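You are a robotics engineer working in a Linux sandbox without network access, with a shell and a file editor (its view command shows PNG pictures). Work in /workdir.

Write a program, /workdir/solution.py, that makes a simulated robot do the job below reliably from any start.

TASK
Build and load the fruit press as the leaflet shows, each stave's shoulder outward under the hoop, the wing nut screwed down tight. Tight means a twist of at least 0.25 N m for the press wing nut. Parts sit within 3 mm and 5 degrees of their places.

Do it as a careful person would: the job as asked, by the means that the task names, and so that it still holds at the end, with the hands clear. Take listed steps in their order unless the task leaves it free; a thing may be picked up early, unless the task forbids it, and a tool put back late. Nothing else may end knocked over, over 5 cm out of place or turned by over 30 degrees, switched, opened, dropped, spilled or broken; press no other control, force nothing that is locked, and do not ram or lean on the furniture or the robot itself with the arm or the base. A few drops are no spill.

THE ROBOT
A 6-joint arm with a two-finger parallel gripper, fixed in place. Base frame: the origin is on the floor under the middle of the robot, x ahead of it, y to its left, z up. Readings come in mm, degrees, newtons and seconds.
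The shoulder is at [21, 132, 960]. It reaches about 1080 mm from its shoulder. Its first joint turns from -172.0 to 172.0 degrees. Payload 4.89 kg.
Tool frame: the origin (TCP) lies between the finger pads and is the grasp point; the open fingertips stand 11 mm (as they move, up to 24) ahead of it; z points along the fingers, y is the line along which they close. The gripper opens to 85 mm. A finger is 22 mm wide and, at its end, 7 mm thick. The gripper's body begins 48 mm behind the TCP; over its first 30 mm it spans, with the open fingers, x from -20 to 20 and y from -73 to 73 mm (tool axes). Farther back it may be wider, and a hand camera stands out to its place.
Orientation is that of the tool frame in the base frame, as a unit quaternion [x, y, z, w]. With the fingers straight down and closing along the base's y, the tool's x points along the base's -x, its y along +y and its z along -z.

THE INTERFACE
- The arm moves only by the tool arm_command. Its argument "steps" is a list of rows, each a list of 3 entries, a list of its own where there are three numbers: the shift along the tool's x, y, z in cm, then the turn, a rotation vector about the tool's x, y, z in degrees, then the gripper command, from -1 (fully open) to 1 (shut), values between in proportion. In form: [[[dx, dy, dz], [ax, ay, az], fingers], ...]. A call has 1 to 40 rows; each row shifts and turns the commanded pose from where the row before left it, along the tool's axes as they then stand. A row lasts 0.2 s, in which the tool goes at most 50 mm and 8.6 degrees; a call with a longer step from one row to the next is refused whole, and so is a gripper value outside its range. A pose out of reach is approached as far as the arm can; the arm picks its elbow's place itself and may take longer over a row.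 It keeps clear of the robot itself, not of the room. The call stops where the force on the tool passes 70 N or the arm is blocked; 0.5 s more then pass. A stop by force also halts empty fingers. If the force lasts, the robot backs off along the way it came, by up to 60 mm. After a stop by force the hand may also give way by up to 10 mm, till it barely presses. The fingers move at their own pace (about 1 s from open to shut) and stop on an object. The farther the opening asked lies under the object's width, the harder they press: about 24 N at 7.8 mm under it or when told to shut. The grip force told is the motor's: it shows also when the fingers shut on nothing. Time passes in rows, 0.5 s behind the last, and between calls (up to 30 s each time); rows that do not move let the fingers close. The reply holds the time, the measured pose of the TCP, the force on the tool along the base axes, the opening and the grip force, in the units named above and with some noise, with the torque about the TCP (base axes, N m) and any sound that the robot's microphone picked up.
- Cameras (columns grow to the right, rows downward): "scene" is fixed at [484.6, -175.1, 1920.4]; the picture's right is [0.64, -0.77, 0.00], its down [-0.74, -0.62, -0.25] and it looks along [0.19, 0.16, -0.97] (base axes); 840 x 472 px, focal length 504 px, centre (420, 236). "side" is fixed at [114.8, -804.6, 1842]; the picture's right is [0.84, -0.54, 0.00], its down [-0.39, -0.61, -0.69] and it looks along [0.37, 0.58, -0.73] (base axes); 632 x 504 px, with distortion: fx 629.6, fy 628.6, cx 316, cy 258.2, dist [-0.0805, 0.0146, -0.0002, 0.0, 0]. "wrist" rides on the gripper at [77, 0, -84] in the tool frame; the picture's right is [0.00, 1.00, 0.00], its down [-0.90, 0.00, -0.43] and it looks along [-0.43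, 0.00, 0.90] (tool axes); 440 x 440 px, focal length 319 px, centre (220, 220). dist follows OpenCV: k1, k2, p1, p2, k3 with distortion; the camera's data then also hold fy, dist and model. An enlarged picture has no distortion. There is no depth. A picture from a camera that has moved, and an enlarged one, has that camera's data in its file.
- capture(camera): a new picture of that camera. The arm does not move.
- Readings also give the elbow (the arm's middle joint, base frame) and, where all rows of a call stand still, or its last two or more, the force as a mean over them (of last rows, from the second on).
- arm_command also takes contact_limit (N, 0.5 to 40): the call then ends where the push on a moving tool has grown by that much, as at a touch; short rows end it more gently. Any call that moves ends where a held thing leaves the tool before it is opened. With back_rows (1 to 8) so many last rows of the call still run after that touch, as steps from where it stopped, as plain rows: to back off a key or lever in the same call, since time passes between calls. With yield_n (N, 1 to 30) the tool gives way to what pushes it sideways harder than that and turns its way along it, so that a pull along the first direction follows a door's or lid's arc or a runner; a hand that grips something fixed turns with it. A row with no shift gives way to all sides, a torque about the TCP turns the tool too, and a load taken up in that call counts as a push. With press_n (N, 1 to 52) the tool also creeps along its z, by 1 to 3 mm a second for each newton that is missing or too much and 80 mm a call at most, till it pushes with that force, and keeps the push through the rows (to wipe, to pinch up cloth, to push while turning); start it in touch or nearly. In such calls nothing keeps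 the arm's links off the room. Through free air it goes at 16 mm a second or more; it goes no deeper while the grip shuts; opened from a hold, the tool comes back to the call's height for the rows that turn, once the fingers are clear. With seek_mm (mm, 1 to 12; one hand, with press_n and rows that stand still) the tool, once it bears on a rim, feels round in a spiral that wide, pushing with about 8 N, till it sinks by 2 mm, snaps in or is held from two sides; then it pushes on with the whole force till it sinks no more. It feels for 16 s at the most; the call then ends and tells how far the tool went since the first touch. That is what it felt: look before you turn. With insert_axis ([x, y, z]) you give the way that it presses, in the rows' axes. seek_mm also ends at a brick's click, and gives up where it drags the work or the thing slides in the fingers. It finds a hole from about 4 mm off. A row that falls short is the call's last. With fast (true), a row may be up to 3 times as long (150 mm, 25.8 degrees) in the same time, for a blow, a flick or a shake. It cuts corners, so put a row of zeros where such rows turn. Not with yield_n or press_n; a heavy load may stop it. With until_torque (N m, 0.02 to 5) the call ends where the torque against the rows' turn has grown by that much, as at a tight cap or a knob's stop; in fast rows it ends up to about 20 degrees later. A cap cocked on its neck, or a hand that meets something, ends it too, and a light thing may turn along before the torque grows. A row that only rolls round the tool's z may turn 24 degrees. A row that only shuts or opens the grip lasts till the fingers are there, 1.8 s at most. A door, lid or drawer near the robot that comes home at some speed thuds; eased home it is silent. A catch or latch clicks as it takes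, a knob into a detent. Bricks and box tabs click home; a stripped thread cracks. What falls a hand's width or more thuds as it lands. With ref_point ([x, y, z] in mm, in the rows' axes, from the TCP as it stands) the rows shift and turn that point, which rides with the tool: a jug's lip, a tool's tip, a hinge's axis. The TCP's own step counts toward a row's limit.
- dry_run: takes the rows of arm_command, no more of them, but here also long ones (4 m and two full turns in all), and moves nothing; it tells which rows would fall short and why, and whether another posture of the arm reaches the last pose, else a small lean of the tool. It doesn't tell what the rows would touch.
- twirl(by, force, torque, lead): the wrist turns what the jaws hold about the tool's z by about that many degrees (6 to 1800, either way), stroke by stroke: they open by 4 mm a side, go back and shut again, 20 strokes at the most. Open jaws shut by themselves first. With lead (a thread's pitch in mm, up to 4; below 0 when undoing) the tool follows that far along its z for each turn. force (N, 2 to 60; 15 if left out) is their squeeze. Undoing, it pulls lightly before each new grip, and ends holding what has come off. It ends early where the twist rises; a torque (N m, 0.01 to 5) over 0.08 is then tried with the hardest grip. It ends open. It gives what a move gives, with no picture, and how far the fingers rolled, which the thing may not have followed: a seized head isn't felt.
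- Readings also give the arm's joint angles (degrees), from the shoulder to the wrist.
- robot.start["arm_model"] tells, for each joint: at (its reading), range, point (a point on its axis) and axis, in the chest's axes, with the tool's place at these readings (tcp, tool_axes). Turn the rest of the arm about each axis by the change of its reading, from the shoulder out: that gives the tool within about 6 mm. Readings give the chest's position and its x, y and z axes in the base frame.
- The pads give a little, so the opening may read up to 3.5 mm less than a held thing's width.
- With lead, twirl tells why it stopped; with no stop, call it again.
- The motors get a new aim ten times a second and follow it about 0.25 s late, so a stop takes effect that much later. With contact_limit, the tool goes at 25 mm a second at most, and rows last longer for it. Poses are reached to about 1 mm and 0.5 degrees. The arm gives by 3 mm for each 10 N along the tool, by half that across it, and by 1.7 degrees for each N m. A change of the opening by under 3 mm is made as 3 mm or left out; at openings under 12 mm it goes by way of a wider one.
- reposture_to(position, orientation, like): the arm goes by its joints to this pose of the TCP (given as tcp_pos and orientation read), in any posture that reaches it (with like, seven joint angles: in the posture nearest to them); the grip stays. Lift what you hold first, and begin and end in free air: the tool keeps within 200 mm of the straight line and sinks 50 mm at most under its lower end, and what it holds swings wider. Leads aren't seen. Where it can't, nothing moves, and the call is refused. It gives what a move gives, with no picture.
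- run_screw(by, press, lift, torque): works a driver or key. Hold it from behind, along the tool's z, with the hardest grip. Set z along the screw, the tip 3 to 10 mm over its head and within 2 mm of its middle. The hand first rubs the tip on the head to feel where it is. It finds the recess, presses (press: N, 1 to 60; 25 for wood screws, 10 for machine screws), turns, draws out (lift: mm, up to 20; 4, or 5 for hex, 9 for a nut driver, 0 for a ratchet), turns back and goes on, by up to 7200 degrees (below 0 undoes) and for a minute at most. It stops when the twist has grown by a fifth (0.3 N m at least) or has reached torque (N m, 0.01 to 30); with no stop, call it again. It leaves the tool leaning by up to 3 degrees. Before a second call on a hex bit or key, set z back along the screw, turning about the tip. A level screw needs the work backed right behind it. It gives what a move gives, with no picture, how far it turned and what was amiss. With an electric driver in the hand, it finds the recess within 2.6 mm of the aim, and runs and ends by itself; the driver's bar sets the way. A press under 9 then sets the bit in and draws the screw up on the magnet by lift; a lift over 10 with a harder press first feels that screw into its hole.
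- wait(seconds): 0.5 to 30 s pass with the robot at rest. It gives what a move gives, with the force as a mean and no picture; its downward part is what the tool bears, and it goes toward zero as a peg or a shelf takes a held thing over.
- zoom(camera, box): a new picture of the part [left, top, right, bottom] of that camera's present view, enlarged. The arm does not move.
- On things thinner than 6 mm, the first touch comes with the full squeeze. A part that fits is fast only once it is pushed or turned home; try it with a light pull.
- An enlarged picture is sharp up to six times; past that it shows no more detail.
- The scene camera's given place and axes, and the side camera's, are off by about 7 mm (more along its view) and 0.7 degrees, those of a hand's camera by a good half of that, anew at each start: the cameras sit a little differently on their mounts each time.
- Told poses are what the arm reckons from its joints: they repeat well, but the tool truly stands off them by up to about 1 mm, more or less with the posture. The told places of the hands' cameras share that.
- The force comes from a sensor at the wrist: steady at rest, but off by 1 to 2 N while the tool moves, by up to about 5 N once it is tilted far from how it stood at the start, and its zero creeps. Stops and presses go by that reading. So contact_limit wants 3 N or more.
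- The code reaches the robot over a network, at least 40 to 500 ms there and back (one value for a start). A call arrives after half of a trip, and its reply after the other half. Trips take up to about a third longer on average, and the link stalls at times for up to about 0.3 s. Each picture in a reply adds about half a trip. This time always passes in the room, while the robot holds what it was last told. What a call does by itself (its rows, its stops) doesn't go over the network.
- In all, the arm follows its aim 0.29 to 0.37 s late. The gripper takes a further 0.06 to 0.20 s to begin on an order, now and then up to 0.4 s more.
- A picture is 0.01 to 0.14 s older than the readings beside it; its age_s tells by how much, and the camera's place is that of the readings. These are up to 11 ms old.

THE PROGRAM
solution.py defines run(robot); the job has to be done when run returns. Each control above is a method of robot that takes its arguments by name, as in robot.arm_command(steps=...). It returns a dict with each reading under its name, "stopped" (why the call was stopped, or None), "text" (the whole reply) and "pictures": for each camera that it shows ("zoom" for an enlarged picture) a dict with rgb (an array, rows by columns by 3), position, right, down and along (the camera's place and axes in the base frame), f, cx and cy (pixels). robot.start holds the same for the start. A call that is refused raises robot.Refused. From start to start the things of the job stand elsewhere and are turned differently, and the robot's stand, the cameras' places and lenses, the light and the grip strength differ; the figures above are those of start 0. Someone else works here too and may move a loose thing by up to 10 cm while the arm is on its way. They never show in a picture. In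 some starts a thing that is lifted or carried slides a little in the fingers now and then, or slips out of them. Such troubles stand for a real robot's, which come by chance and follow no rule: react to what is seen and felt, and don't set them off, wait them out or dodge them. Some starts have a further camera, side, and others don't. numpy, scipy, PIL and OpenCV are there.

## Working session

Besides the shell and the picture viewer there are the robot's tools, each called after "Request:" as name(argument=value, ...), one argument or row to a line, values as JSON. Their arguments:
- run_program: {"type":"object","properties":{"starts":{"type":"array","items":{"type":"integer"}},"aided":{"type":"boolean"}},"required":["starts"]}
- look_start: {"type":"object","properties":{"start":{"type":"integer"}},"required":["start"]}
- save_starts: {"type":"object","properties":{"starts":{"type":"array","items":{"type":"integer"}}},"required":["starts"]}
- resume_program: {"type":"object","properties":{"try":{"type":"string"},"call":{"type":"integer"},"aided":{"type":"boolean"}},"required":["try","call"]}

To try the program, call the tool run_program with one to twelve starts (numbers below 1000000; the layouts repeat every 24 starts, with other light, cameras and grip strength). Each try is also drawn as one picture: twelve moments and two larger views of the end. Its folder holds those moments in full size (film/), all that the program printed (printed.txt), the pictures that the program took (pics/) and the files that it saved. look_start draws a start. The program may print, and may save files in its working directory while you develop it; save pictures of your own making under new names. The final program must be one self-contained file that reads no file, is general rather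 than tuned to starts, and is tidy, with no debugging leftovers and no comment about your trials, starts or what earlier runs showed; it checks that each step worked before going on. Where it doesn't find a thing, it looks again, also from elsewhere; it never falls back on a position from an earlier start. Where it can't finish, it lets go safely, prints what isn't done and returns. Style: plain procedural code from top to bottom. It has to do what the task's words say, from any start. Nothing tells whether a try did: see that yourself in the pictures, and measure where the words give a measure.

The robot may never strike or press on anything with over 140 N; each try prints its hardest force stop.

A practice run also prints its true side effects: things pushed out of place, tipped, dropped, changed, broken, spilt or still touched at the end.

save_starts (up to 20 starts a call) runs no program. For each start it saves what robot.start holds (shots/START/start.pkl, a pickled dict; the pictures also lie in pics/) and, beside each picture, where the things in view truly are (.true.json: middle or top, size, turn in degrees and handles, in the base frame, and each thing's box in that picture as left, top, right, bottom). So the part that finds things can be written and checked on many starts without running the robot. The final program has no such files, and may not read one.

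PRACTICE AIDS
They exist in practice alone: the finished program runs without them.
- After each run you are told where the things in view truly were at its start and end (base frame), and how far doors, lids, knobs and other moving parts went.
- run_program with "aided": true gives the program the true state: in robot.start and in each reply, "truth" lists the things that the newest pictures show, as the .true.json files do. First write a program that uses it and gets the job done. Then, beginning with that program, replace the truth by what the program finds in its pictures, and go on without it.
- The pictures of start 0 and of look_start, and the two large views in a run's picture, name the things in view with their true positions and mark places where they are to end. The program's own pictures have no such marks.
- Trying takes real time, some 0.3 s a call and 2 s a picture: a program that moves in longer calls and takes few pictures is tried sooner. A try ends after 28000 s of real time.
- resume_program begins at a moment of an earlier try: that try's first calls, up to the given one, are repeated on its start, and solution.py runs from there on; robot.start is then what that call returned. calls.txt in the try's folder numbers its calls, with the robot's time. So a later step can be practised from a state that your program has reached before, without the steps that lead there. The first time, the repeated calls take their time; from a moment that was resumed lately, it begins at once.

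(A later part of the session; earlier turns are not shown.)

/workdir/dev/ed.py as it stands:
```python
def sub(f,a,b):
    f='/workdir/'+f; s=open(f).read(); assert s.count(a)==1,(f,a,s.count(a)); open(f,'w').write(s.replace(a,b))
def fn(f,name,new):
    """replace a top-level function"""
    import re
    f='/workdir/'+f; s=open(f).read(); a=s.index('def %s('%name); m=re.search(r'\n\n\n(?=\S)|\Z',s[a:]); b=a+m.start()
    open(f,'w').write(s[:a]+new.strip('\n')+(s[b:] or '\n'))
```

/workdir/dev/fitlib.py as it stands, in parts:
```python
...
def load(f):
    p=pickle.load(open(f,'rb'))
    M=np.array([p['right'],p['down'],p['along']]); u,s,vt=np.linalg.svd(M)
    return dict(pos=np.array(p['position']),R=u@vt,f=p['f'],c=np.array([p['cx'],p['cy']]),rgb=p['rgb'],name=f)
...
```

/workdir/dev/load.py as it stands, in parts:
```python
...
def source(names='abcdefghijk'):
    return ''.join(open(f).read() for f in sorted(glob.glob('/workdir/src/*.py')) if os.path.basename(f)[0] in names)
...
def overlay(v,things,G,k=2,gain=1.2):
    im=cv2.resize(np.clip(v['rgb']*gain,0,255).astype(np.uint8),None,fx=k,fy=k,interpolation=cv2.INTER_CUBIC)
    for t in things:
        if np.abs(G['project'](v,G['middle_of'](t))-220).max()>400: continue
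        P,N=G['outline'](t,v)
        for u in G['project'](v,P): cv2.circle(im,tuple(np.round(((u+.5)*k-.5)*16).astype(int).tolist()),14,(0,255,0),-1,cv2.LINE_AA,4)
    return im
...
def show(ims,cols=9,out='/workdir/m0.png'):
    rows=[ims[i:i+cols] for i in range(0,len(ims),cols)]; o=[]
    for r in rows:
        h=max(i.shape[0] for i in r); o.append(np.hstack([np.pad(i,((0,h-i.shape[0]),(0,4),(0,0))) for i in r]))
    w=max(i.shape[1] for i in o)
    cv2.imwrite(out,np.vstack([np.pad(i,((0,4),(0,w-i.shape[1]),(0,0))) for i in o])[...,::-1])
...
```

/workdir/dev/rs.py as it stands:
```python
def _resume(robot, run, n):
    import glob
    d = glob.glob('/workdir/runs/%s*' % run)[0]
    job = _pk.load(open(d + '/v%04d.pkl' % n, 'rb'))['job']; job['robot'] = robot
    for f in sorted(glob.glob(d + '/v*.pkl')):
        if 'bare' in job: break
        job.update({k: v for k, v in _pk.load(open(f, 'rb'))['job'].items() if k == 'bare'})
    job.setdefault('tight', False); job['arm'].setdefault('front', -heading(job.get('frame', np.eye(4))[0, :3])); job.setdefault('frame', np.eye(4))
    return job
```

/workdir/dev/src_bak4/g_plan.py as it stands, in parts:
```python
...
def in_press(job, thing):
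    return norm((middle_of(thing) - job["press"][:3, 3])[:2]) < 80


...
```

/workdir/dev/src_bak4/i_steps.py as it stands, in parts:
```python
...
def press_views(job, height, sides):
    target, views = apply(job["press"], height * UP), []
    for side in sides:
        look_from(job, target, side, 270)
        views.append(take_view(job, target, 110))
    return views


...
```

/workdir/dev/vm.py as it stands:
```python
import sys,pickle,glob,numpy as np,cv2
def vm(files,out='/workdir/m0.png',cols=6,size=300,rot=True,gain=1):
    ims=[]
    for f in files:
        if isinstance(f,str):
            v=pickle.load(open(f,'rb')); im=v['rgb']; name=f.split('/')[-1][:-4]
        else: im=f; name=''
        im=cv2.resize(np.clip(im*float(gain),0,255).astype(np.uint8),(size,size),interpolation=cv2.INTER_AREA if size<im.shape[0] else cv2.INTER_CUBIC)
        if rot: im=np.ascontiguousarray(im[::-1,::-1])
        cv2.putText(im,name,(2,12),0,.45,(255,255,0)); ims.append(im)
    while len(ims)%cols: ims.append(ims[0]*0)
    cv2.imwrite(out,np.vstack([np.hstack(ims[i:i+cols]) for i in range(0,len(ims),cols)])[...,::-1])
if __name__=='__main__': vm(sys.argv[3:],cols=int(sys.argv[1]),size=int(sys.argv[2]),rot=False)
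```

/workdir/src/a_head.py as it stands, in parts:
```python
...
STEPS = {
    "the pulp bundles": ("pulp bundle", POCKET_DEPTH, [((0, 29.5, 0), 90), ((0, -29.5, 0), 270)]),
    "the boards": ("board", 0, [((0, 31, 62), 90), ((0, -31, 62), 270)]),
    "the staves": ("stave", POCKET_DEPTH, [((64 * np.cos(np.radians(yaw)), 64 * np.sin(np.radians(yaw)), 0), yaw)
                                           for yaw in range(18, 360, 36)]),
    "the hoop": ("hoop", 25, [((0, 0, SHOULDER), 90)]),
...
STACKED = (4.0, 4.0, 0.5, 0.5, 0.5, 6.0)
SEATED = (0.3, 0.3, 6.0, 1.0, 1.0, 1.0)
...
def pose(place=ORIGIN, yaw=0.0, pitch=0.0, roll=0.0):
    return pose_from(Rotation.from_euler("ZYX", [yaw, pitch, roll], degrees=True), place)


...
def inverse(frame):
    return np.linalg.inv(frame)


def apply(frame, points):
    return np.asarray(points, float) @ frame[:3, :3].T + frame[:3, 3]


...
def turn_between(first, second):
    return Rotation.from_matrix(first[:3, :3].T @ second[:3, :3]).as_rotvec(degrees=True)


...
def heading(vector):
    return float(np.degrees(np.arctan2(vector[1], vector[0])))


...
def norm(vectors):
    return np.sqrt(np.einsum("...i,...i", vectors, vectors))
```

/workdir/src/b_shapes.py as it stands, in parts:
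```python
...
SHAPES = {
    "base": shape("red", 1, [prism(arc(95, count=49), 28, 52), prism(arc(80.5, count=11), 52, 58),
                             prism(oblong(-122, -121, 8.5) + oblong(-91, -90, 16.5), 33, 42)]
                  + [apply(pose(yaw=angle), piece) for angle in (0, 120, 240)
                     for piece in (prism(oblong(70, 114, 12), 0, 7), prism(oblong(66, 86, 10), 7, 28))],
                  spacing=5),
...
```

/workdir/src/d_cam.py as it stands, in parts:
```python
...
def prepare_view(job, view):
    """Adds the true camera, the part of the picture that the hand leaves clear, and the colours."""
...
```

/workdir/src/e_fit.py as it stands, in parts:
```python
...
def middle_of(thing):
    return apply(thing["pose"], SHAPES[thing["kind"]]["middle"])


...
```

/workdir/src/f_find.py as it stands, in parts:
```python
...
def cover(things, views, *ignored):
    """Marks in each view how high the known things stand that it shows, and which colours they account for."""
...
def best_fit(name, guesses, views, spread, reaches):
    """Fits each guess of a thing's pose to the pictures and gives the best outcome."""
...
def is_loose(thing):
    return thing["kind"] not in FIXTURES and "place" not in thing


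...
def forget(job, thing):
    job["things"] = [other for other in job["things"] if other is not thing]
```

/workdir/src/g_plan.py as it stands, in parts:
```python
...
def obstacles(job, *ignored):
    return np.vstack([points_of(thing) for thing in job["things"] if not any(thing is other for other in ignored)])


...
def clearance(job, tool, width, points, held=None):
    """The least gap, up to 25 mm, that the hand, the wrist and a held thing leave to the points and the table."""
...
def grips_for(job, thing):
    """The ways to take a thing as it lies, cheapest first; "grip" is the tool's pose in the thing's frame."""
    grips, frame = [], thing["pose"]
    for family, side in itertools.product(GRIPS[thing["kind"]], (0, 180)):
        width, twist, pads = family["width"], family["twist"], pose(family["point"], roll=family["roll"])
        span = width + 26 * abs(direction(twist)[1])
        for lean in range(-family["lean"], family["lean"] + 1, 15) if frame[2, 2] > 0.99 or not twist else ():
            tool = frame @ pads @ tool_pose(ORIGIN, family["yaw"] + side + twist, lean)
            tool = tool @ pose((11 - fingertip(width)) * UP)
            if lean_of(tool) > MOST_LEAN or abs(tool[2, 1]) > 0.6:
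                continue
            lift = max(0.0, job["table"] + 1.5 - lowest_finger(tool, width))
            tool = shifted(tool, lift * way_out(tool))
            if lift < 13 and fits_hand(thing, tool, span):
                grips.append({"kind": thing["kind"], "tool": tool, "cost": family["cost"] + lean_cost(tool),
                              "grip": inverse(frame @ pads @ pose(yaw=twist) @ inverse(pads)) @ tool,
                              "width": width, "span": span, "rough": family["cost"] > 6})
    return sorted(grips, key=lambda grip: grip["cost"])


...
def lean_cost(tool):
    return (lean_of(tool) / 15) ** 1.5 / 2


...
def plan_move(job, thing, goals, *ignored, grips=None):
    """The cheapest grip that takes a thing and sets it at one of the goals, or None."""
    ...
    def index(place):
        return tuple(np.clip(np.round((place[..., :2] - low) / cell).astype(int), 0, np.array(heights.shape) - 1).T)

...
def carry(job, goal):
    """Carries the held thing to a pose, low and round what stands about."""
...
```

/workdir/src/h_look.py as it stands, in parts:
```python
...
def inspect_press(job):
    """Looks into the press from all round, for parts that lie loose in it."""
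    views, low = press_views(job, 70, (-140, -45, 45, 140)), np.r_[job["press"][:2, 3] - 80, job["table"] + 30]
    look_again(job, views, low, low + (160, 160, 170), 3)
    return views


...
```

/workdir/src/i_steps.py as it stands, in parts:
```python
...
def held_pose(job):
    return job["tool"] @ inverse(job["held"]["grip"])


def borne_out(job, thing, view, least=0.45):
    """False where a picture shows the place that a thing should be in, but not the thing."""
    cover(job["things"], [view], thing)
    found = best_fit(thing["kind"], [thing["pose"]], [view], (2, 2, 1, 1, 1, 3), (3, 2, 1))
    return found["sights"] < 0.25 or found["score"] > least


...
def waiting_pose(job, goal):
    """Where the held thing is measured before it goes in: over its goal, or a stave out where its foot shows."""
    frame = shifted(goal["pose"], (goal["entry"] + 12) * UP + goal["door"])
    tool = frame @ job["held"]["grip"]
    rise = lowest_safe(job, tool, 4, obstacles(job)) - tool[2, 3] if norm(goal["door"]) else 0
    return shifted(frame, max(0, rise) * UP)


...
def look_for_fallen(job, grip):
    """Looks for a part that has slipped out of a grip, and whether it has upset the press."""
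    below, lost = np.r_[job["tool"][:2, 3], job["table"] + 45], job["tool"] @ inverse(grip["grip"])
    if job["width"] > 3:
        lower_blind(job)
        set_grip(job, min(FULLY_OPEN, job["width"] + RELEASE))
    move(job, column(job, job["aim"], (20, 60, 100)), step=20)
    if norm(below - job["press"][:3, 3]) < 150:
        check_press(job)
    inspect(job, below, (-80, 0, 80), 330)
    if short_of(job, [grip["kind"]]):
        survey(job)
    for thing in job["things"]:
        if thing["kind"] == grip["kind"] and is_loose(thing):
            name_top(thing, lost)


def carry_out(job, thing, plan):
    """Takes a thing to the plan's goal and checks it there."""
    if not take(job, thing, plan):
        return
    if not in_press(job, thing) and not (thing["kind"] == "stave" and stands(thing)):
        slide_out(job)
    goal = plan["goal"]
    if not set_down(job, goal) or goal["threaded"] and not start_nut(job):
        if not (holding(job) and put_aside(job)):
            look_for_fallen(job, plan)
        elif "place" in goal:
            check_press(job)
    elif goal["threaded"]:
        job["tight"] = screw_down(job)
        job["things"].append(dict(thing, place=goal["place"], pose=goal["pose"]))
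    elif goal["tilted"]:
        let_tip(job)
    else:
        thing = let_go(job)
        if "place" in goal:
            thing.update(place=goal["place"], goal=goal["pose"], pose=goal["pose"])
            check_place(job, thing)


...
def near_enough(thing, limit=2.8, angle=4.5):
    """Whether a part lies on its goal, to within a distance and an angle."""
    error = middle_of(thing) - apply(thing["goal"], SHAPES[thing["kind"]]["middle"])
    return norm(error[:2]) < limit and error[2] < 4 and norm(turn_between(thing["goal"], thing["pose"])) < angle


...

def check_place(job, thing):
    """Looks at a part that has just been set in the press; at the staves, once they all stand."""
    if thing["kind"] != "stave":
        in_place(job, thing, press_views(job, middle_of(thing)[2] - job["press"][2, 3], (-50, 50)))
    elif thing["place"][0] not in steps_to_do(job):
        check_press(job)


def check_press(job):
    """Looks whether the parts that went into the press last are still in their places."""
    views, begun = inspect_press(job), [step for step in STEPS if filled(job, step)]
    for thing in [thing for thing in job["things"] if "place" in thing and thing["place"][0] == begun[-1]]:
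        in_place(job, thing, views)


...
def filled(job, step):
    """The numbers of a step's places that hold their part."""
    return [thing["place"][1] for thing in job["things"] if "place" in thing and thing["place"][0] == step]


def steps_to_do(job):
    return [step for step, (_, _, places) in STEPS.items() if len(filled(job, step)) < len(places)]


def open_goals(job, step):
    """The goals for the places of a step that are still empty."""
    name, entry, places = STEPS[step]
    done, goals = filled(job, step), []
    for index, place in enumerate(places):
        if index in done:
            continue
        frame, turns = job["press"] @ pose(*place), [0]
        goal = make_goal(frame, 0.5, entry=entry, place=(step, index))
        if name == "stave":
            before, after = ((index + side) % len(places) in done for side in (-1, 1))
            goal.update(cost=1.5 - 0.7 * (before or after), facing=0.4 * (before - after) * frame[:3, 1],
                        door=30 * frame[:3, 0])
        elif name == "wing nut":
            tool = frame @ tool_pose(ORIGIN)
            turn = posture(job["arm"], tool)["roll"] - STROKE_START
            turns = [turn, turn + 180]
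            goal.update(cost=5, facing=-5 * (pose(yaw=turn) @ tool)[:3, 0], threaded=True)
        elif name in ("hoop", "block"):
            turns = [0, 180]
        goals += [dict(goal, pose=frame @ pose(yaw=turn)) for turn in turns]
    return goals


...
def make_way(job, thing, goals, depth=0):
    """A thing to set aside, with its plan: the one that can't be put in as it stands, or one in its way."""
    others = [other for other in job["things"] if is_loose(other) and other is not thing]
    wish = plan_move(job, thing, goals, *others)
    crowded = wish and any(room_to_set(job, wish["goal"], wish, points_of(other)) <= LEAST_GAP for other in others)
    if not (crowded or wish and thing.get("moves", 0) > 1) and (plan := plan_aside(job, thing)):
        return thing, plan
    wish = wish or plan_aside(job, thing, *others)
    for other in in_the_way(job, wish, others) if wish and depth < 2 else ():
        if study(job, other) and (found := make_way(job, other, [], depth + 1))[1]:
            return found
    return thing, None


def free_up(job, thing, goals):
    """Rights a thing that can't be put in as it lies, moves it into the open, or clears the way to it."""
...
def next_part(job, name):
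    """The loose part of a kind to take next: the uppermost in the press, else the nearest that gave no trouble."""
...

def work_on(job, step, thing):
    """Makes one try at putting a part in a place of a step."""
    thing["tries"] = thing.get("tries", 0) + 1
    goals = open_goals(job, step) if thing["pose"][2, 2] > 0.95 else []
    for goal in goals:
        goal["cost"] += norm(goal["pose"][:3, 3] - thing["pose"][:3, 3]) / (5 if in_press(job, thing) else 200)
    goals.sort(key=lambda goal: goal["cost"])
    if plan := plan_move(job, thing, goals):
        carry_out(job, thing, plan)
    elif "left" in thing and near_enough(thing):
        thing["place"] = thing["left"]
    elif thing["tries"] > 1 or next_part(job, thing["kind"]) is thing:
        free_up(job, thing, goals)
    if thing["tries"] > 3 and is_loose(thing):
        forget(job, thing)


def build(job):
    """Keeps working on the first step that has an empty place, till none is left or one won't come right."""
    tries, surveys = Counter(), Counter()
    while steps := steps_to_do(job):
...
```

```bash
cd /workdir/dev; cat load.py; cat > t27.py <<'EOF'
from load import *
exec(source()); G=globals(); exec(open('rs.py').read().replace('_pk','pickle'))
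np.set_printoptions(suppress=True,precision=1,linewidth=200)
job=_resume(None,sys.argv[1],int(sys.argv[2])); j2=_resume(None,sys.argv[1],int(sys.argv[3]))
h=[t for t in job['things'] if t['kind']=='hoop'][0]; forget(job,h)
job['held']=j2['held']
P=inverse(job['press']); pts=obstacles(job)
def move(job,path,**o):
    for t in path:
        f=P@t@inverse(job['held']['grip'])
        print(f[:3,3], round(heading(f[:3,0])), 'tool',(P@t)[:3,3], round(clearance(job,t,16,pts,job['held']),1))
    print(o); return True
carry(job,waiting_pose(job,job['held']['goal']))
EOF
python t27.py 049_start74 114 117
```

```text
import sys,glob,pickle,os,time
import numpy as np
np.set_printoptions(suppress=True,precision=2,linewidth=170)
sys.path.insert(0,'/workdir/dev')
from vm import vm
def source(names='abcdefghijk'):
    return ''.join(open(f).read() for f in sorted(glob.glob('/workdir/src/*.py')) if os.path.basename(f)[0] in names)
def views(d): return [dict(pickle.load(open(f,'rb')),name=f) for f in sorted(glob.glob(str(d)+'/v*.pkl'))]
import cv2
def truth_things(V,G):
    T={}
    for v in V:
        for t in v['truth'] or []: T[(t['name'],tuple(t['centre']))]=t
    o=[]
    for t in T.values():
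        k={'oak stave':'stave','pulp bundle':'pulp bundle','half-moon board':'board','press block':'block'}[t['name']]
        o.append({'kind':k,'pose':G['pose']((t['centre'][0],t['centre'][1],t['foot_top_z'][0]),t['yaw'])})
    return o
def overlay(v,things,G,k=2,gain=1.2):
    im=cv2.resize(np.clip(v['rgb']*gain,0,255).astype(np.uint8),None,fx=k,fy=k,interpolation=cv2.INTER_CUBIC)
    for t in things:
        if np.abs(G['project'](v,G['middle_of'](t))-220).max()>400: continue
        P,N=G['outline'](t,v)
        for u in G['project'](v,P): cv2.circle(im,tuple(np.round(((u+.5)*k-.5)*16).astype(int).tolist()),14,(0,255,0),-1,cv2.LINE_AA,4)
    return im
PAL={'table':(128,128,128),'dark':(0,0,0),'white':(255,255,255),'red':(255,0,0),'pale':(255,255,120),'oak':(0,200,0),'brown':(0,80,255)}
def labels(v):
    im=sum(v['colours'][k][...,None]*np.array(c) for k,c in PAL.items())
    return (im*(.4+.6*v['clear'][...,None])+(1-v['clear'][...,None])*np.array([60,0,60])).clip(0,255).astype(np.uint8)
def start(s,G):
    cal=pickle.load(open('/workdir/dev/cal.pkl','rb')); V=views('/workdir/data/%d'%s)
    X=np.vstack([G['log_colours'](v['rgb'])[60:280].reshape(-1,3)[::7,:2] for v in V[5:10]]); w=np.median(X,0)
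    for r in(.1,.05,.03): w=np.median(X[np.linalg.norm(X-w,axis=1)<r],0)
    job={'mount':cal[s][0],'cast':w,'base':cal[s][1],'table':cal[s][1][2,3]}
    for v in V: G['prepare_view'](job,v)
    return job,V
def rect(v,G,o,ex,ey,xr,yr,res,grid=10,gain=1.2):
    xs=np.arange(xr[0],xr[1],res); ys=np.arange(yr[1],yr[0],-res); X,Y=np.meshgrid(xs,ys)
    P=np.array(o,float)+X[...,None]*np.array(ex,float)+Y[...,None]*np.array(ey,float)
    u=G['project'](v,P).astype(np.float32)
    im=cv2.remap(v['rgb'],u[...,0],u[...,1],cv2.INTER_CUBIC)
    im=np.clip(im*float(gain),0,255).astype(np.uint8); ov=im.copy()
    for x in np.arange(np.ceil(xr[0]/grid)*grid,xr[1],grid):
        i=int(round((x-xr[0])/res)); cv2.line(ov,(i,0),(i,9999),(0,255,0),1); cv2.putText(im,'%g'%x,(i+1,12),0,.35,(255,255,0))
    for y in np.arange(np.ceil(yr[0]/grid)*grid,yr[1],grid):
        i=int(round((yr[1]-y)/res)); cv2.line(ov,(0,i),(9999,i),(0,255,0),1); cv2.putText(im,'%g'%y,(1,i-2),0,.35,(255,255,0))
    return cv2.addWeighted(im,.8,ov,.2,0)
def show(ims,cols=9,out='/workdir/m0.png'):
    rows=[ims[i:i+cols] for i in range(0,len(ims),cols)]; o=[]
    for r in rows:
        h=max(i.shape[0] for i in r); o.append(np.hstack([np.pad(i,((0,h-i.shape[0]),(0,4),(0,0))) for i in r]))
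    w=max(i.shape[1] for i in o)
    cv2.imwrite(out,np.vstack([np.pad(i,((0,4),(0,w-i.shape[1]),(0,0))) for i in o])[...,::-1])
def old_views(d,names,G,tool_from=True):
    o={}
    for n in names:
        p=pickle.load(open('/workdir/runs/%s/%s.pkl'%(d,n),'rb')); v=G['make_view'](p,None,85)
        v['tool']=v['told']@np.linalg.inv(G['camera_pose'](np.eye(4))); o[n]=v
    return o
[-144.6  264.5  -38.4] -2 tool [-59.6 261.2 -12.2] 25.0
[-144.6  264.5  -34.9] -2 tool [-59.6 261.2  -8.7] 25.0
[-137.3  253.4  -34.9] -2 tool [-52.3 250.   -8.7] 25.0
[-131.2  241.8  -34.9] -2 tool [-46.2 238.5  -8.7] 25.0
[-130.3  228.5  -34.9] -2 tool [-45.2 225.2  -8.7] 25.0
[-131.   210.   -34.8] -9 tool [-46.9 196.7  -8.7] 25.0
[-134.5  191.8  -34.8] -16 tool [-52.6 168.7  -8.6] 25.0
[-138.6  173.7   23.9] -22 tool [-59.9 141.2  50.1] 25.0
[-139.3  155.2   51.7] -29 tool [-65.  113.6  77.8] 25.0
[-135.   137.3  121.9] -36 tool [-66.1  87.3 148. ] 25.0
[-125.1  121.8  124.9] -43 tool [-62.6  64.  151. ] 22.0
[-112.7  108.   124.9] -49 tool [-57.4  43.2 151.1] 22.0
[-99.7  94.8 125.2] -56 tool [-52.4  24.  151.3] 22.2
[-86.6  81.7 125.2] -63 tool [-47.9   5.8 151.3] 17.6
[-73.5  68.5 158. ] -70 tool [-44.  -11.4 184.1] 22.0
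[-60.3  55.4 158. ] -76 tool [-40.5 -27.4 184.1] 22.0
[-47.2  42.3 158. ] -83 tool [-37.2 -42.3 184.1] 22.0
[-34.1  29.2 158. ] -90 tool [-34.1 -56.  184.1] 22.0
[-27.8  22.8 125. ] -90 tool [-27.8 -62.4 151.1] 22.0
{'step': 21}
[-21.4  16.5 122. ] -90 tool [-21.4 -68.7 148. ] 19.0
[-14.3  10.9 120. ] -90 tool [-14.3 -74.3 146.1] 17.0
[ -7.2   5.5 120. ] -90 tool [ -7.2 -79.7 146.1] 17.0
[  0.   0. 120.] -90 tool [  0.  -85.2 146.1] 17.0
[  0.   0. 115.] -90 tool [  0.  -85.2 141. ] 12.0
{'step': 10, 'contact_limit': 6.0}
```

```bash
cd /workdir/dev; cat > t28.py <<'EOF'
from load import *
exec(source()); G=globals(); exec(open('rs.py').read().replace('_pk','pickle'))
np.set_printoptions(suppress=True,precision=1,linewidth=200)
ims=[]
for a in sys.argv[1:]:
    r,n=a.split(':'); job=_resume(None,r,int(n))
    v=prepare_view(job,pickle.load(open(glob.glob('/workdir/runs/%s*'%r)[0]+'/v%04d.pkl'%int(n),'rb')))
    cover(job['things'],[v]); st=held_pose(job)
    gs=[job['tool']@pose((0,0,10),y,p)@pose((0,0,-10))@inverse(job['held']['grip']) for y in range(-30,31,6) for p in range(-30,31,6)]
    f=best_fit('hoop',gs,[v],(3,3,3,3,3,3),(4,3,2,1))
    d=inverse(st)@f['pose']; print(a,f['score'],f['sights'],d[:3,3],Rotation.from_matrix(d[:3,:3]).as_euler('ZYX',degrees=True))
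    ims+=[overlay(v,[{'kind':'hoop','pose':st}],G,k=1.5),overlay(v,[f],G,k=1.5)]
show(ims,2)
EOF
python t28.py 049_start74:117; ls ../runs/049_start74/ | grep -v pkl; ls ../runs/049_start74/film
```

```text
049_start74:117 0.42039165668594153 0.181255946717412 [ -1.1  -6.1 -11.9] [ 4.6 -6.7 -6.7]
calls.log
calls.txt
film
film.png
log.txt
pics
printed.txt
solution.py
00_0s.png
01_50s.png
02_104s.png
03_134s.png
04_195s.png
05_281s.png
06_394s.png
07_553s.png
08_771s.png
09_910s.png
10_1071s.png
11_1191s.png
```

View /workdir/m0.png

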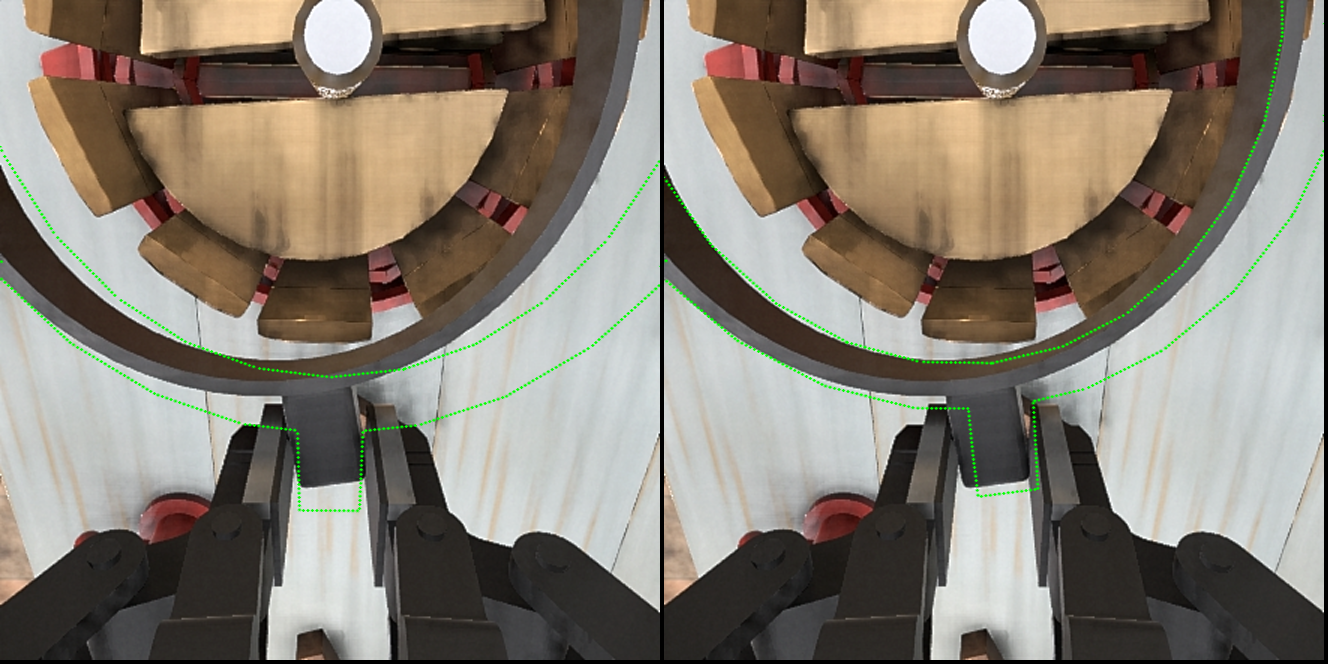

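```bash
cd /workdir; python -c "
import cv2
im=cv2.imread('runs/049_start74/film/10_1071s.png'); print(im.shape)
cv2.imwrite('m0.png',im)"
```

```text
(400, 640, 3)
```

View /workdir/m0.png

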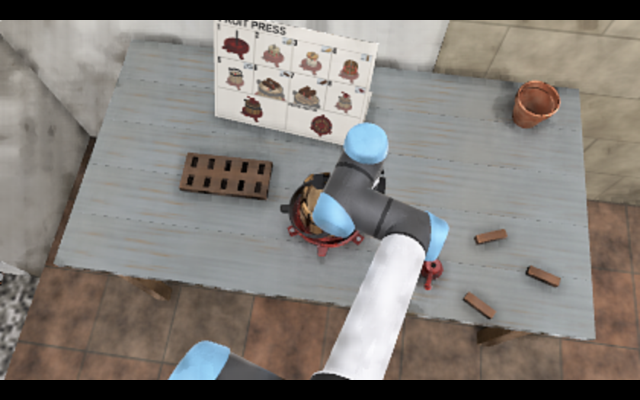

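```bash
cd /workdir; for r in runs/0[234]*; do n=$(basename $r); [ -f $r/log.txt ] && ./lg $n 'held ho' 200 | head -1 | sed -e "s/^/$n /"; done | cut -c1-110; for r in runs/04[6-8]*; do n=$(basename $r); k=$(./lg $n 'TAKE.*hoop' | head -1 | sed 's/#\([0-9]*\).*/\1/'); [ -n "$k" ] && grep -E "^#($((k-1))|$k|$((k+1))|$((k+2))) arm" $r/calls.log | sed -e 's/arm_.*} t[0-9.]*//' | cut -c1-100 | tail -2| sed -e "s/^/$n /"; done | head -40
```

```text
023_start33 #514 held ho [-0. -0. 0.][0. 0. -0.] w 16.0 err 
023_start34 #548 held ho [0. 0. 0.][0. 0. -0.] w 16.0 err 
031_start12 #312 held ho [0. 0. 0.][-0. 0. 0.] w 16.0 err 
031_start13 #309 held ho [-0. -0. 0.][0. 0. 0.] w 16.0 err 
031_start15 #352 held ho [0. -0. 0.][-0. 0. -0.] w 15.9 err 
036_start38 #388 held ho [-0. 0. -0.][0. 0. 0.] w 15.8 err 
037_start49 #347 held ho [0. 0. 0.][0. 0. -0.] w 15.8 err 
037_start50 #443 held ho [0. 0. 0.][0. 0. 0.] w 16.0 err 
037_start51 #535 held ho [0. 0. 0.][0. 0. -0.] w 16.1 err 
037_start52 #309 held ho [-0. 0. -0.][0. 0. -0.] w 16.0 err 
037_start54 #324 held ho [0. -0. 0.][-0. 0. 0.] w 15.8 err 
046_start55 #326 held ho [-0. -0. 0.][0. 0. 0.] w 15.9 err 
046_start56 #310 held ho [0. -0. 0.][0. 0. 0.] w 16.1 err 
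046_start57 #462 held ho [0. 0. -0.][-0. 0. 0.] w 16.0 err 
046_start58 #351 held ho [0. 0. -0.][0. 0. 0.] w 16.1 err 
046_start59 #353 held ho [0. -0. 0.][0. 0. -0.] w 16.0 err 
046_start60 #330 held ho [-0. -0. -0.][-0. 0. 0.] w 15.9 err 
046_start61 #381 held ho [0. -0. -0.][-0. 0. -0.] w 15.8 err 
046_start63 #351 held ho [0. -0. 0.][0. 0. -0.] w 16.0 err 
048_start72 #367 held ho [0. 0. -0.][0. 0. 0.] w 16.1 err 
048_start73 #343 held ho [0. -0. 0.][0. 0. -0.] w 16.0 err 
048_start75 #345 held ho [-0. 0. -0.][-0. 0. 0.] w 16.0 err 
048_start76 #329 held ho [0. -0. -0.][-0. 0. 0.] w 15.9 err 
048_start77 #348 held ho [-0. -0. -0.][0. 0. -0.] w 16.0 err 
048_start78 #351 held ho [0. -0. -0.][-0. 0. -0.] w 16.0 err 
048_start79 #477 held ho [0. 0. 0.][-0. 0. 0.] w 16.0 err 
049_start74 #53 held ho [0. 0. -0.][-0. 0. -0.] w 5.2 err 
046_start55 #324  p[720.4, 1.0, 935.2] F[-0.7, 0.0, -3.5] T[0.22, -0.09, 0.02] w15.9/22.5  
046_start55 #325  p[711.3, 34.7, 925.0] F[-0.3, 0.4, -3.2] T[0.15, -0.05, 0.02] w15.9/22.7  
046_start56 #308  p[760.3, -221.8, 933.9] F[0.6, 0.0, -2.0] T[-0.2, 0.09, 0.01] w16.1/31.8  
046_start56 #309  p[760.4, -185.9, 924.4] F[0.6, -0.5, -2.1] T[-0.16, 0.08, 0.03] w16.1/31.6  
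046_start57 #460  p[759.4, -171.0, 932.5] F[0.2, 1.1, -2.2] T[-0.32, 0.03, 0.03] w16.0/26.6  
046_start57 #461  p[760.1, -135.2, 922.1] F[0.1, 1.3, -2.3] T[-0.36, 0.03, 0.04] w16.0/27.3  
046_start58 #349  p[809.6, 49.6, 932.6] F[-1.0, -0.2, -2.0] T[0.24, -0.15, 0.01] w16.1/41.5  
046_start58 #350  p[809.8, 84.6, 922.9] F[-0.1, -0.1, -2.3] T[0.22, 0.0, 0.01] w16.1/41.9  
046_start59 #351  p[759.1, 48.1, 933.7] F[-0.3, 0.1, -2.1] T[0.19, -0.05, 0.02] w16.0/31.0  
046_start59 #352  p[759.6, 84.0, 924.0] F[0.2, 0.2, -2.0] T[0.19, 0.01, 0.01] w16.0/30.9  
046_start60 #328  p[732.9, -89.8, 937.5] F[-0.2, -1.4, -2.6] T[0.43, -0.03, 0.0] w15.9/31.8  
046_start60 #329  p[710.0, -61.6, 927.1] F[0.1, -0.5, -2.7] T[0.3, 0.01, -0.01] w15.9/32.1  
046_start61 #379  p[683.3, -42.1, 932.3] F[0.0, 0.3, -1.3] T[0.21, -0.03, 0.02] w15.8/29.5  
046_start61 #380  p[660.4, -14.0, 922.2] F[0.5, 0.3, -1.2] T[0.17, 0.05, 0.02] w15.8/30.0  
046_start63 #349  p[810.1, -1.7, 934.5] F[-0.7, 0.0, -1.4] T[0.19, -0.1, -0.01] w16.0/27.3  
046_start63 #350  p[810.2, 34.9, 924.0] F[-0.7, -0.1, -1.9] T[0.22, -0.11, -0.01] w16.0/27.7  
048_start72 #365  p[782.3, 8.0, 933.6] F[0.5, 0.4, -2.9] T[0.16, 0.06, 0.02] w16.1/22.8  
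048_start72 #366  p[760.1, 35.5, 923.9] F[0.9, 0.5, -2.3] T[0.14, 0.11, 0.02] w16.1/22.9  
048_start73 #341  p[760.0, -52.3, 933.9] F[-0.2, -0.4, -2.1] T[0.24, -0.03, 0.0] w16.0/24.1  
048_start73 #342  p[759.9, -16.7, 923.9] F[-0.2, 0.2, -2.0] T[0.17, -0.03, 0.0] w16.0/24.0  
048_start74 #324  p[783.0, 56.3, 935.3] F[0.7, 0.5, 0.6] T[-0.08, 0.13, 0.04] w0.0/16.3 stopped in row 26: the h
048_start74 #325  p[783.0, 56.3, 935.3] F[0.6, 0.3, 0.6] T[-0.04, 0.11, 0.04] w0.0/16.0  
048_start75 #342  p[660.5, 41.4, 966.6] F[0.9, 0.3, -1.4] T[0.23, 0.15, -0.01] w16.0/43.1  
048_start75 #343  p[660.5, 50.2, 933.6] F[0.4, 0.7, -0.9] T[0.17, 0.08, 0.01] w16.0/43.0  
048_start76 #327  p[810.1, -221.8, 933.8] F[-0.7, -0.7, -1.6] T[-0.14, -0.1, 0.02] w15.9/36.6  
048_start76 #328  p[810.1, -185.1, 923.9] F[-0.5, -0.5, -1.8] T[-0.15, -0.08, 0.01] w15.9/36.7  
048_start77 #346  p[661.0, -51.3, 933.4] F[1.0, -1.7, -2.6] T[0.47, 0.14, 0.02] w16.0/26.8  
048_start77 #347  p[660.4, -15.7, 923.0] F[0.6, -1.1, -2.8] T[0.39, 0.1, 0.01] w16.0/27.1  
048_start78 #349  p[811.5, -169.8, 932.6] F[0.4, -0.9, -2.1] T[-0.08, 0.06, 0.0] w16.0/45.0  
048_start78 #350  p[811.1, -133.7, 923.6] F[-0.1, 0.1, -2.2] T[-0.22, -0.01, -0.01] w16.0/44.9  
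048_start79 #475  p[711.6, 0.2, 932.0] F[-0.2, 0.3, -1.7] T[0.18, -0.03, -0.02] w16.0/40.0  
048_start79 #476  p[710.3, 35.6, 922.3] F[-0.4, 0.7, -1.6] T[0.15, -0.06, -0.01] w16.0/40.2  
```

```bash
cd /workdir; grep -h "borne.* ho " runs/04[89]*/log.txt | sed -e 's/^.*borne//' | awk '{print $6,$1,$3,$5}' | sort | tr '\n' ';'; echo; grep -h "borne" runs/04[789]*/log.txt | sed -e 's/^.*borne//' | awk '{print $2,$6,$3,$5}' | grep -v ^ho | awk '$3<0.55' | sort | tr '\n' ';'
```

```text
grip True 0.65 v0.17;grip True 0.72 v0.17;grip True 0.75 v0.16;grip True 0.76 v0.16;grip True 0.76 v0.18;grip True 0.78 v0.16;grip True 0.80 v0.18;grip True 0.85 v0.02;grip True 0.88 v0.02;grip True 0.91 v0.02;grip True 0.95 v0.02;held True 0.11 v0.16;held True 0.12 v0.16;held True 0.12 v0.16;held True 0.16 v0.17;held True 0.18 v0.17;held True 0.21 v0.17;held True 0.49 v0.18;held True 0.68 v0.14;held True 0.74 v0.03;held True 0.80 v0.17;held True 0.83 v0.15;held True 0.88 v0.16;held True 0.91 v0.02;held True 0.92 v0.02;held True 0.92 v0.16;held True 0.96 v0.02;pre True 0.36 v0.35;pre True 0.39 v0.38;pre True 0.39 v0.38;pre True 0.43 v0.40;pre True 0.44 v0.38;pre True 0.47 v0.41;pre True 0.53 v0.54;pre True 0.54 v0.54;pre True 0.62 v0.54;pre True 0.71 v0.49;pre True 0.73 v0.51;
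st grip 0.46 v0.49;st grip 0.49 v0.19;
```

```bash
cd /workdir/dev; cat r2.py; cat ed.py; cat > t29.py <<'EOF'
from load import *
exec(source()); G=globals(); exec(open('rs.py').read().replace('_pk','pickle'))
import re
np.set_printoptions(suppress=True,precision=1,linewidth=200)
for r in sys.argv[1:]:
    d=glob.glob('/workdir/runs/%s*'%r)[0]; L=open(d+'/log.txt').read()
    groups=[[int(x) for x in m.split(',')] for m in re.findall(r'inspect_press \d+s \[([\d, ]+)\]',L)]
    for m in re.findall(r'#(\d+) t\d+ +CHECK \w+ (?:block|hoop)',L):
        ns=sorted(int(f[-8:-4]) for f in glob.glob(d+'/v*.pkl')); i=ns.index(int(m))
        if not any(g[-1]==int(m) for g in groups): groups.append(ns[i-1:i+1])
    for g in groups:
        job=_resume(None,r,g[-1]); V=[prepare_view(job,pickle.load(open(d+'/v%04d.pkl'%n,'rb'))) for n in g]
        begun=[s for s in STEPS if filled(job,s)]; out=[]
        for t in job['things']:
            if 'place' in t and t['place'][0]!=begun[-1] and t['kind']!='stave':
                cover(job['things'],V,t); f=best_fit(t['kind'],[t['goal']],V,STACKED,(4,3,2,1.5,1))
                e=middle_of(f)-apply(t['goal'],SHAPES[t['kind']]['middle'])
                out.append('%s %d/v%.1f/%.1fmm/%.1f'%(t['kind'][:2],100*f['score'],f['sights'],norm(e[:2]),norm(turn_between(t['goal'],f['pose']))))
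        print(r,g[-1],len(g),begun[-1][4:9],' '.join(o for o in out if '/v0.0' not in o))
EOF
python t29.py 048_start73 048_start74 048_start75 048_start72 049_start74 2>&1 | cut -c1-200
```

```text
# regression: checks in the press.  r2.py SRC RUN...
import os; os.environ['OMP_NUM_THREADS']='1'; os.environ['OPENBLAS_NUM_THREADS']='1'
from load import *
import re, collections
cv2.setNumThreads(1)
src=''.join(open(f).read() for f in sorted(glob.glob(sys.argv[1]+'/*.py')))
if os.environ.get('HID'): src=src.replace('keep = falls > 0.15','keep = (falls > 0.15) & in_sight(view, points)')
exec(src)
R=collections.defaultdict(list); _bf=best_fit; F=[]
def best_fit(*a): F.append(_bf(*a)); return F[-1]
for d in sorted(sum((glob.glob('/workdir/runs/%s*'%a) for a in sys.argv[2:]),[])):
    L=open(d+'/log.txt').read().splitlines(); seen=set()
    for l in L:
        m=re.search(r'#(\d+) t\d+ +CHECK \w+ (\w\w)',l)
        if not m or m[1] in seen: continue
        seen.add(m[1]); n=int(m[1]); ns=[k for k in range(n-(6 if m[2]=='st' else 2),n+1,2) if os.path.exists(d+'/v%04d.pkl'%k)]
        job=pickle.load(open(d+'/v%04d.pkl'%n,'rb'))['job']; V=[prepare_view(job,pickle.load(open(d+'/v%04d.pkl'%k,'rb'))) for k in ns]
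        T=[t for t in job['things'] if 'place' in t and t['kind'][:2]==m[2]]
        for t in T if m[2]=='st' else T[-1:]:
            F.clear(); in_place(job,t,V); f=max(F,key=score_of); e=middle_of(f)-apply(t['goal'],SHAPES[t['kind']]['middle'])
            R[m[2]].append((f['score'],f['sights'],norm(e[:2]),abs(e[2]),norm(turn_between(t['goal'],f['pose'])),'place' in t,d[-2:]+'#%d'%n))
for k,r in R.items():
    a=np.array([x[:5] for x in r]); print(k,len(r),*[np.percentile(a,p,axis=0) for p in (2,50,90)],'fail',' '.join('%s(%.2f %.1f %.0f)'%(x[6],x[0],x[2],x[4]) for x in r if not x[5]))
def sub(f,a,b):
    f='/workdir/'+f; s=open(f).read(); assert s.count(a)==1,(f,a,s.count(a)); open(f,'w').write(s.replace(a,b))
def fn(f,name,new):
    """replace a top-level function"""
    import re
    f='/workdir/'+f; s=open(f).read(); a=s.index('def %s('%name); m=re.search(r'\n\n\n(?=\S)|\Z',s[a:]); b=a+m.start()
    open(f,'w').write(s[:a]+new.strip('\n')+(s[b:] or '\n'))
048_start73 351 2 hoop pu 54/v0.2/1.0mm/0.6 pu 63/v0.1/0.0mm/0.7 bo 82/v1.6/0.8mm/0.4 bo 82/v1.7/0.5mm/0.7
048_start73 376 2 lower pu 34/v0.2/0.9mm/1.5 pu 54/v0.1/2.1mm/0.2 bo 81/v1.4/0.8mm/0.3 bo 83/v1.4/0.5mm/0.9 ho 70/v1.6/0.8mm/2.5
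048_start73 401 2 lower pu 35/v0.1/1.0mm/0.6 bo 65/v1.1/0.8mm/0.5 bo 67/v1.0/0.7mm/0.4 ho 69/v1.6/0.8mm/2.2
048_start73 423 2 upper pu 53/v0.1/0.8mm/2.7 bo 69/v1.1/1.2mm/0.4 bo 62/v0.7/1.6mm/0.6 ho 70/v1.6/0.7mm/2.6 bl 82/v1.4/1.6mm/0.7 bl 71/v1.2/0.7mm/0.7
048_start73 444 2 upper pu 40/v0.1/0.2mm/1.9 bo 56/v0.7/1.1mm/0.5 bo 61/v0.6/1.5mm/0.6 ho 70/v1.5/0.8mm/2.6 bl 70/v0.8/1.0mm/0.7 bl 70/v0.6/0.6mm/0.4
048_start75 353 2 hoop pu 40/v0.1/1.2mm/0.2 pu 52/v0.2/0.6mm/1.4 bo 83/v1.6/0.7mm/0.3 bo 86/v1.6/0.3mm/0.6
048_start75 374 2 lower pu 42/v0.1/1.3mm/2.9 pu 48/v0.1/2.4mm/0.5 bo 82/v1.3/0.4mm/0.4 bo 70/v1.3/0.3mm/0.7 ho 73/v1.6/0.5mm/2.3
048_start75 395 2 lower bo 66/v1.0/0.7mm/0.4 bo 63/v1.0/0.0mm/0.8 ho 72/v1.6/0.4mm/2.3
048_start75 416 2 upper pu 44/v0.1/0.2mm/0.3 pu 37/v0.1/3.5mm/0.8 bo 71/v1.1/0.2mm/0.6 bo 53/v0.7/0.4mm/0.9 ho 73/v1.6/0.6mm/2.8 bl 64/v1.2/0.7mm/0.7 bl 77/v1.4/0.8mm/1.1
048_start75 438 2 upper bo 56/v0.6/0.3mm/1.0 bo 60/v0.6/0.2mm/1.0 ho 70/v1.6/0.5mm/2.5 bl 64/v0.6/0.5mm/0.7 bl 69/v0.8/0.8mm/0.8
048_start72 375 2 hoop pu 57/v0.1/2.1mm/2.9 pu 65/v0.2/1.3mm/2.5 bo 80/v1.7/0.5mm/0.3 bo 81/v1.6/1.0mm/0.8
048_start72 396 2 lower pu 50/v0.1/1.9mm/2.7 pu 45/v0.2/2.3mm/3.2 bo 83/v1.4/0.2mm/0.4 bo 79/v1.4/0.7mm/0.6 ho 66/v1.6/0.4mm/1.9
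048_start72 493 2 lower pu 58/v0.1/1.8mm/0.4 bo 53/v1.4/0.6mm/0.8 bo 54/v1.3/0.8mm/0.5 ho 66/v1.6/0.4mm/1.7
049_start74 11 4 stave pu 26/v0.3/0.8mm/1.3 pu 27/v0.3/1.8mm/1.3 bo 44/v3.3/4.7mm/3.4 bo 60/v3.3/2.9mm/0.7
049_start74 25 4 stave pu 48/v0.2/0.3mm/1.4 pu 46/v0.2/1.0mm/1.3 bo 67/v2.8/4.4mm/3.4 bo 79/v2.7/2.8mm/0.8
049_start74 34 4 stave pu 50/v0.2/0.2mm/1.2 pu 38/v0.2/1.3mm/1.0 bo 65/v2.8/4.5mm/3.6 bo 79/v2.8/2.8mm/0.8
049_start74 43 4 stave pu 43/v0.2/0.6mm/1.4 pu 34/v0.2/2.6mm/4.1 bo 68/v2.8/4.6mm/3.5 bo 79/v2.8/2.9mm/0.7
049_start74 65 4 stave pu 35/v0.2/0.4mm/1.2 pu 40/v0.3/0.7mm/0.5 bo 82/v3.4/4.5mm/3.6 bo 79/v3.4/3.0mm/2.4
049_start74 85 4 stave pu 40/v0.3/0.9mm/1.6 pu 40/v0.3/1.1mm/0.3 bo 82/v3.3/4.4mm/3.6 bo 80/v3.3/2.8mm/2.7
049_start74 104 4 stave pu 38/v0.3/0.8mm/0.9 pu 37/v0.3/0.6mm/0.7 bo 82/v3.3/4.5mm/3.6 bo 81/v3.3/2.9mm/2.6
049_start74 154 4 stave pu 37/v0.2/0.2mm/0.9 pu 47/v0.4/0.7mm/0.4 bo 79/v3.3/4.7mm/3.5 bo 83/v3.3/2.1mm/6.5
049_start74 175 2 hoop pu 34/v0.2/2.2mm/1.5 pu 50/v0.2/0.6mm/1.9 bo 81/v1.6/4.3mm/2.6 bo 84/v1.7/3.1mm/5.3
```

```bash
cd /workdir; cp -r src dev/src_bak5; cat > /tmp/e1.py <<'EOF'
import sys; sys.path.insert(0,'dev')
from ed import *
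F='src/i_steps.py'
sub(F,'return found["sights"] < 0.25 or','return found["sights"] < 0.12 or')
fn(F,'in_place','''
def in_place(job, thing, views, fresh):
    """Checks that the views show a part at its goal, or it counts as loose; an earlier one must be clearly off."""
    name, goal = thing["kind"], thing["goal"]
    cover(job["things"], views, thing)
    found = best_fit(name, [goal], views, SEATED if name == "stave" else STACKED, (4, 3, 2, 1.5, 1))
    if found["sights"] < (0.5 if fresh else 1.0):
        return
    if found["score"] < (0.75 if fresh else 0.5) and name not in ("stave", "hoop"):
        guesses = [goal @ pose((x, y, 0), yaw) for x in (-5, 5) for y in (-5, 5) for yaw in (-12, 0, 12)]
        found = max(found, best_fit(name, guesses, views, STACKED, (7, 5, 3, 2, 1.5, 1)), key=score_of)
    found["goal"] = goal
    if fresh:
        limit = 2.6 if name in ("stave", "hoop") or thing["moves"] > 3 else 2.3 if name == "block" else 1.8
        least, angle = (0.2, 4.5) if name == "hoop" else (0.5, 3.5)
        there = found["score"] > least and near_enough(found, limit, angle)
    else:
        there = found["score"] > 0.25 and (found["score"] < 0.6 or near_enough(found))
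    if not there:
        thing.update(found, left=thing.pop("place"))


def placed(job):
    """The parts in their places, in the order of the leaflet."""
    return [thing for step in STEPS for thing in job["things"] if thing.get("place", [None])[0] == step]


def check_parts(job, views, fresh):
    """Checks the parts that have just gone in, and those others that an open basket shows."""
    for thing in placed(job)[::-1]:
        is_fresh = any(thing is other for other in fresh)
        if is_fresh or thing["kind"] != "stave":
            in_place(job, thing, views, is_fresh)
''')
fn(F,'check_place','''
def check_place(job, thing):
    """Looks at a part that has just been set in the press; at the staves, once they all stand."""
    if thing["kind"] != "stave":
        check_parts(job, press_views(job, middle_of(thing)[2] - job["press"][2, 3], (-50, 50)), [thing])
    elif thing["place"][0] not in steps_to_do(job):
        check_press(job)
''')
fn(F,'check_press','''
def check_press(job):
    """Looks from all round whether the parts are still in their places, above all those of the latest step."""
    views, parts = inspect_press(job), placed(job)
    check_parts(job, views, [thing for thing in parts if thing["place"][0] == parts[-1]["place"][0]])
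''')
sub(F,'''    return [thing["place"][1] for thing in job["things"] if "place" in thing and thing["place"][0] == step]
''','''    return [thing["place"][1] for thing in placed(job) if thing["place"][0] == step]
''')
sub(F,'''def open_goals(job, step):''','''def built_over(job):
    """The parts in their places that belong to steps after the first one that is still to do."""
    steps = list(STEPS)
    return [thing for thing in placed(job) if steps.index(thing["place"][0]) > steps.index(steps_to_do(job)[0])]


def open_goals(job, step):''')
sub(F,'''    others = [other for other in job["things"] if is_loose(other) and other is not thing]
''','''    others = [other for other in [*filter(is_loose, job["things"]), *built_over(job)] if other is not thing]
''')
fn(F,'work_on','''
def work_on(job, step, thing):
    """Makes one try at putting a part in a place of a step; first takes off what was built over that place."""
    later, goals = built_over(job), open_goals(job, step) if thing["pose"][2, 2] > 0.95 else []
    for goal in goals:
        goal["cost"] += norm(goal["pose"][:3, 3] - thing["pose"][:3, 3]) / (5 if in_press(job, thing) else 200)
    plan = plan_move(job, thing, sorted(goals, key=lambda goal: goal["cost"]))
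    if (later or not plan) and "left" in thing and thing["left"][1] not in filled(job, step) and near_enough(thing):
        thing["place"] = thing["left"]
    elif later and later[-1]["kind"] != "stave":
        free_up(job, later[-1], [])
    else:
        thing["tries"] = thing.get("tries", 0) + 1
        if plan:
            carry_out(job, thing, plan)
        elif thing["tries"] > 1 or next_part(job, thing["kind"]) is thing:
            free_up(job, thing, goals)
        if thing["tries"] > 3 and is_loose(thing):
            forget(job, thing)
''')
sub('src/g_plan.py','''                grips.append({"kind": thing["kind"], "tool": tool, "cost": family["cost"] + lean_cost(tool),
''','''                unseen = max(0.0, -apply(inverse(tool), middle_of(thing))[0] - 45)
                grips.append({"kind": thing["kind"], "tool": tool,
                              "cost": family["cost"] + lean_cost(tool) + unseen / 30,
''')
EOF
python /tmp/e1.py; awk 'length>120' src/*.py; cat dev/mock.py | head -60
```

```text
# planning-only dry test on saved layouts
from load import *
exec(source()); G=globals()
S={}
def move(job,path,step=45.0,turn=8.0,**o):
    stops=[job['aim']]
    for g in path:
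        a=stops[-1]; n=int(np.ceil(max(norm(g[:3,3]-a[:3,3])/step,norm(turn_between(a,g))/turn,1)))
        stops+=[blend(a,g,(k+1)/n) for k in range(n)]
    S['rows']+=len(stops)
    pts=obstacles(job,*S.get('ign',[])); w=job['width'] if job['held'] else job['opening']
    for a,b in zip(stops,stops[1:]):
        if not reachable(job['arm'],b,0): S['warn'].append('unreach %s %s'%(S['ph'],b[:3,3].round()))
        if abs(posture(job['arm'],a)['roll']-posture(job['arm'],b)['roll'])>60: S['warn'].append('rolljump %s'%S['ph'])
        for f in (blend(a,b,.5),b):
            c=clearance(job,f,w,around(pts,f[:3,3],450),job['held']); S['gap'][S['ph']]=min(S['gap'].get(S['ph'],99),c)
            if c<0.3 and S['ph']=='carry': S['warn'].append((job['held']['kind'],round(c,1),len(stops),[i for i,x in enumerate(stops) if x is b][0],(a[:3,3]-job['press'][:3,3]).round(),(b[:3,3]-job['press'][:3,3]).round(),round(norm(turn_between(a,b)))))
            if job['held'] and S['ph']=='carry':
                S['hs'].append(apply(f@inverse(job['held']['grip']),SHAPES[job['held']['kind']]['corners'])[:,2].min()-job['table'])
    job['aim']=job['tool']=stops[-1]; return True
def set_grip(job,o): job['opening']=o; job['width']=o or S['w']
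def study(job,t):
    S['ph']='look'
    for side in (-50,50): look_from(job,middle_of(t),side,280)
    return True
def take(job,thing,plan):
    tool=plan['tool']; job['opening']=plan['opening']; S['ph']='go'
    travel(job,column(job,tool,[80])[0]); job['width']=plan['opening']; S['ph']='down'; S['ign']=[thing]
    move(job,column(job,tool,(55,35))+[tool],step=20); S['w']=plan['width']; set_grip(job,0); S['ign']=[]
    job['held']=dict(plan,moves=thing.get('moves',0)+1); forget(job,thing)
    S['log'].append('%s%s'%(thing['kind'][:2],'' if 'place' in plan['goal'] else '*ASIDE*')); return True
_carry=carry
def carry(job,goal):
    S['ph']='carry'; S['hs']=[]; t=time.time(); n=S['rows']; S['tr']=0
    r=_carry(job,goal); h=np.array(S['hs']); S['log'][-1]+='(%d/%d r%d g%.0f%s)'%(np.median(h),h.max(),S['rows']-n,S['gap'].pop('carry'),' TRAVEL' if S['tr'] else ''); S['ph']='set'; return r
_travel=travel
def travel(job,g): S['tr']=1; return _travel(job,g)
def measure_held(job,*a): return True
def lower(job,goal,entry): job['aim']=job['tool']=goal@job['held']['grip']; return True
_lg=let_go
def let_go(job):
    S['ph']='leave'; r=_lg(job); return r
def check_place(job,t):
    S['ph']='look'
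    if t['kind']!='stave':
        for side in (-50,50): look_from(job,middle_of(t),side,270)
def check_press(job):
    S['ph']='look'
    for side in (-140,-45,45,140): look_from(job,apply(job['press'],70*UP),side,270)
    return True
def start_nut(job): return True
def screw_down(job):
    job['held']=None; return True
def survey(job,*a): S['log'].append('SURVEY')
st=pickle.load(open('/workdir/runs/015_start26/state_0144.pkl','rb'))
for s in [int(a) for a in sys.argv[1:]]:
    job=pickle.load(open('job%d.pkl'%s,'rb')); t0=time.time()
    job['things']=[t for t in job['things'] if t['pose'][2,2]>.99]
    job.update(arm=dict(st['arm'],front=0.),held=None,opening=85,width=85,press=job['base']@pose(42*UP)); job['aim']=job['tool']=tool_pose((600,0,1200))
    S.update(rows=0,warn=[],gap={},log=[])
```

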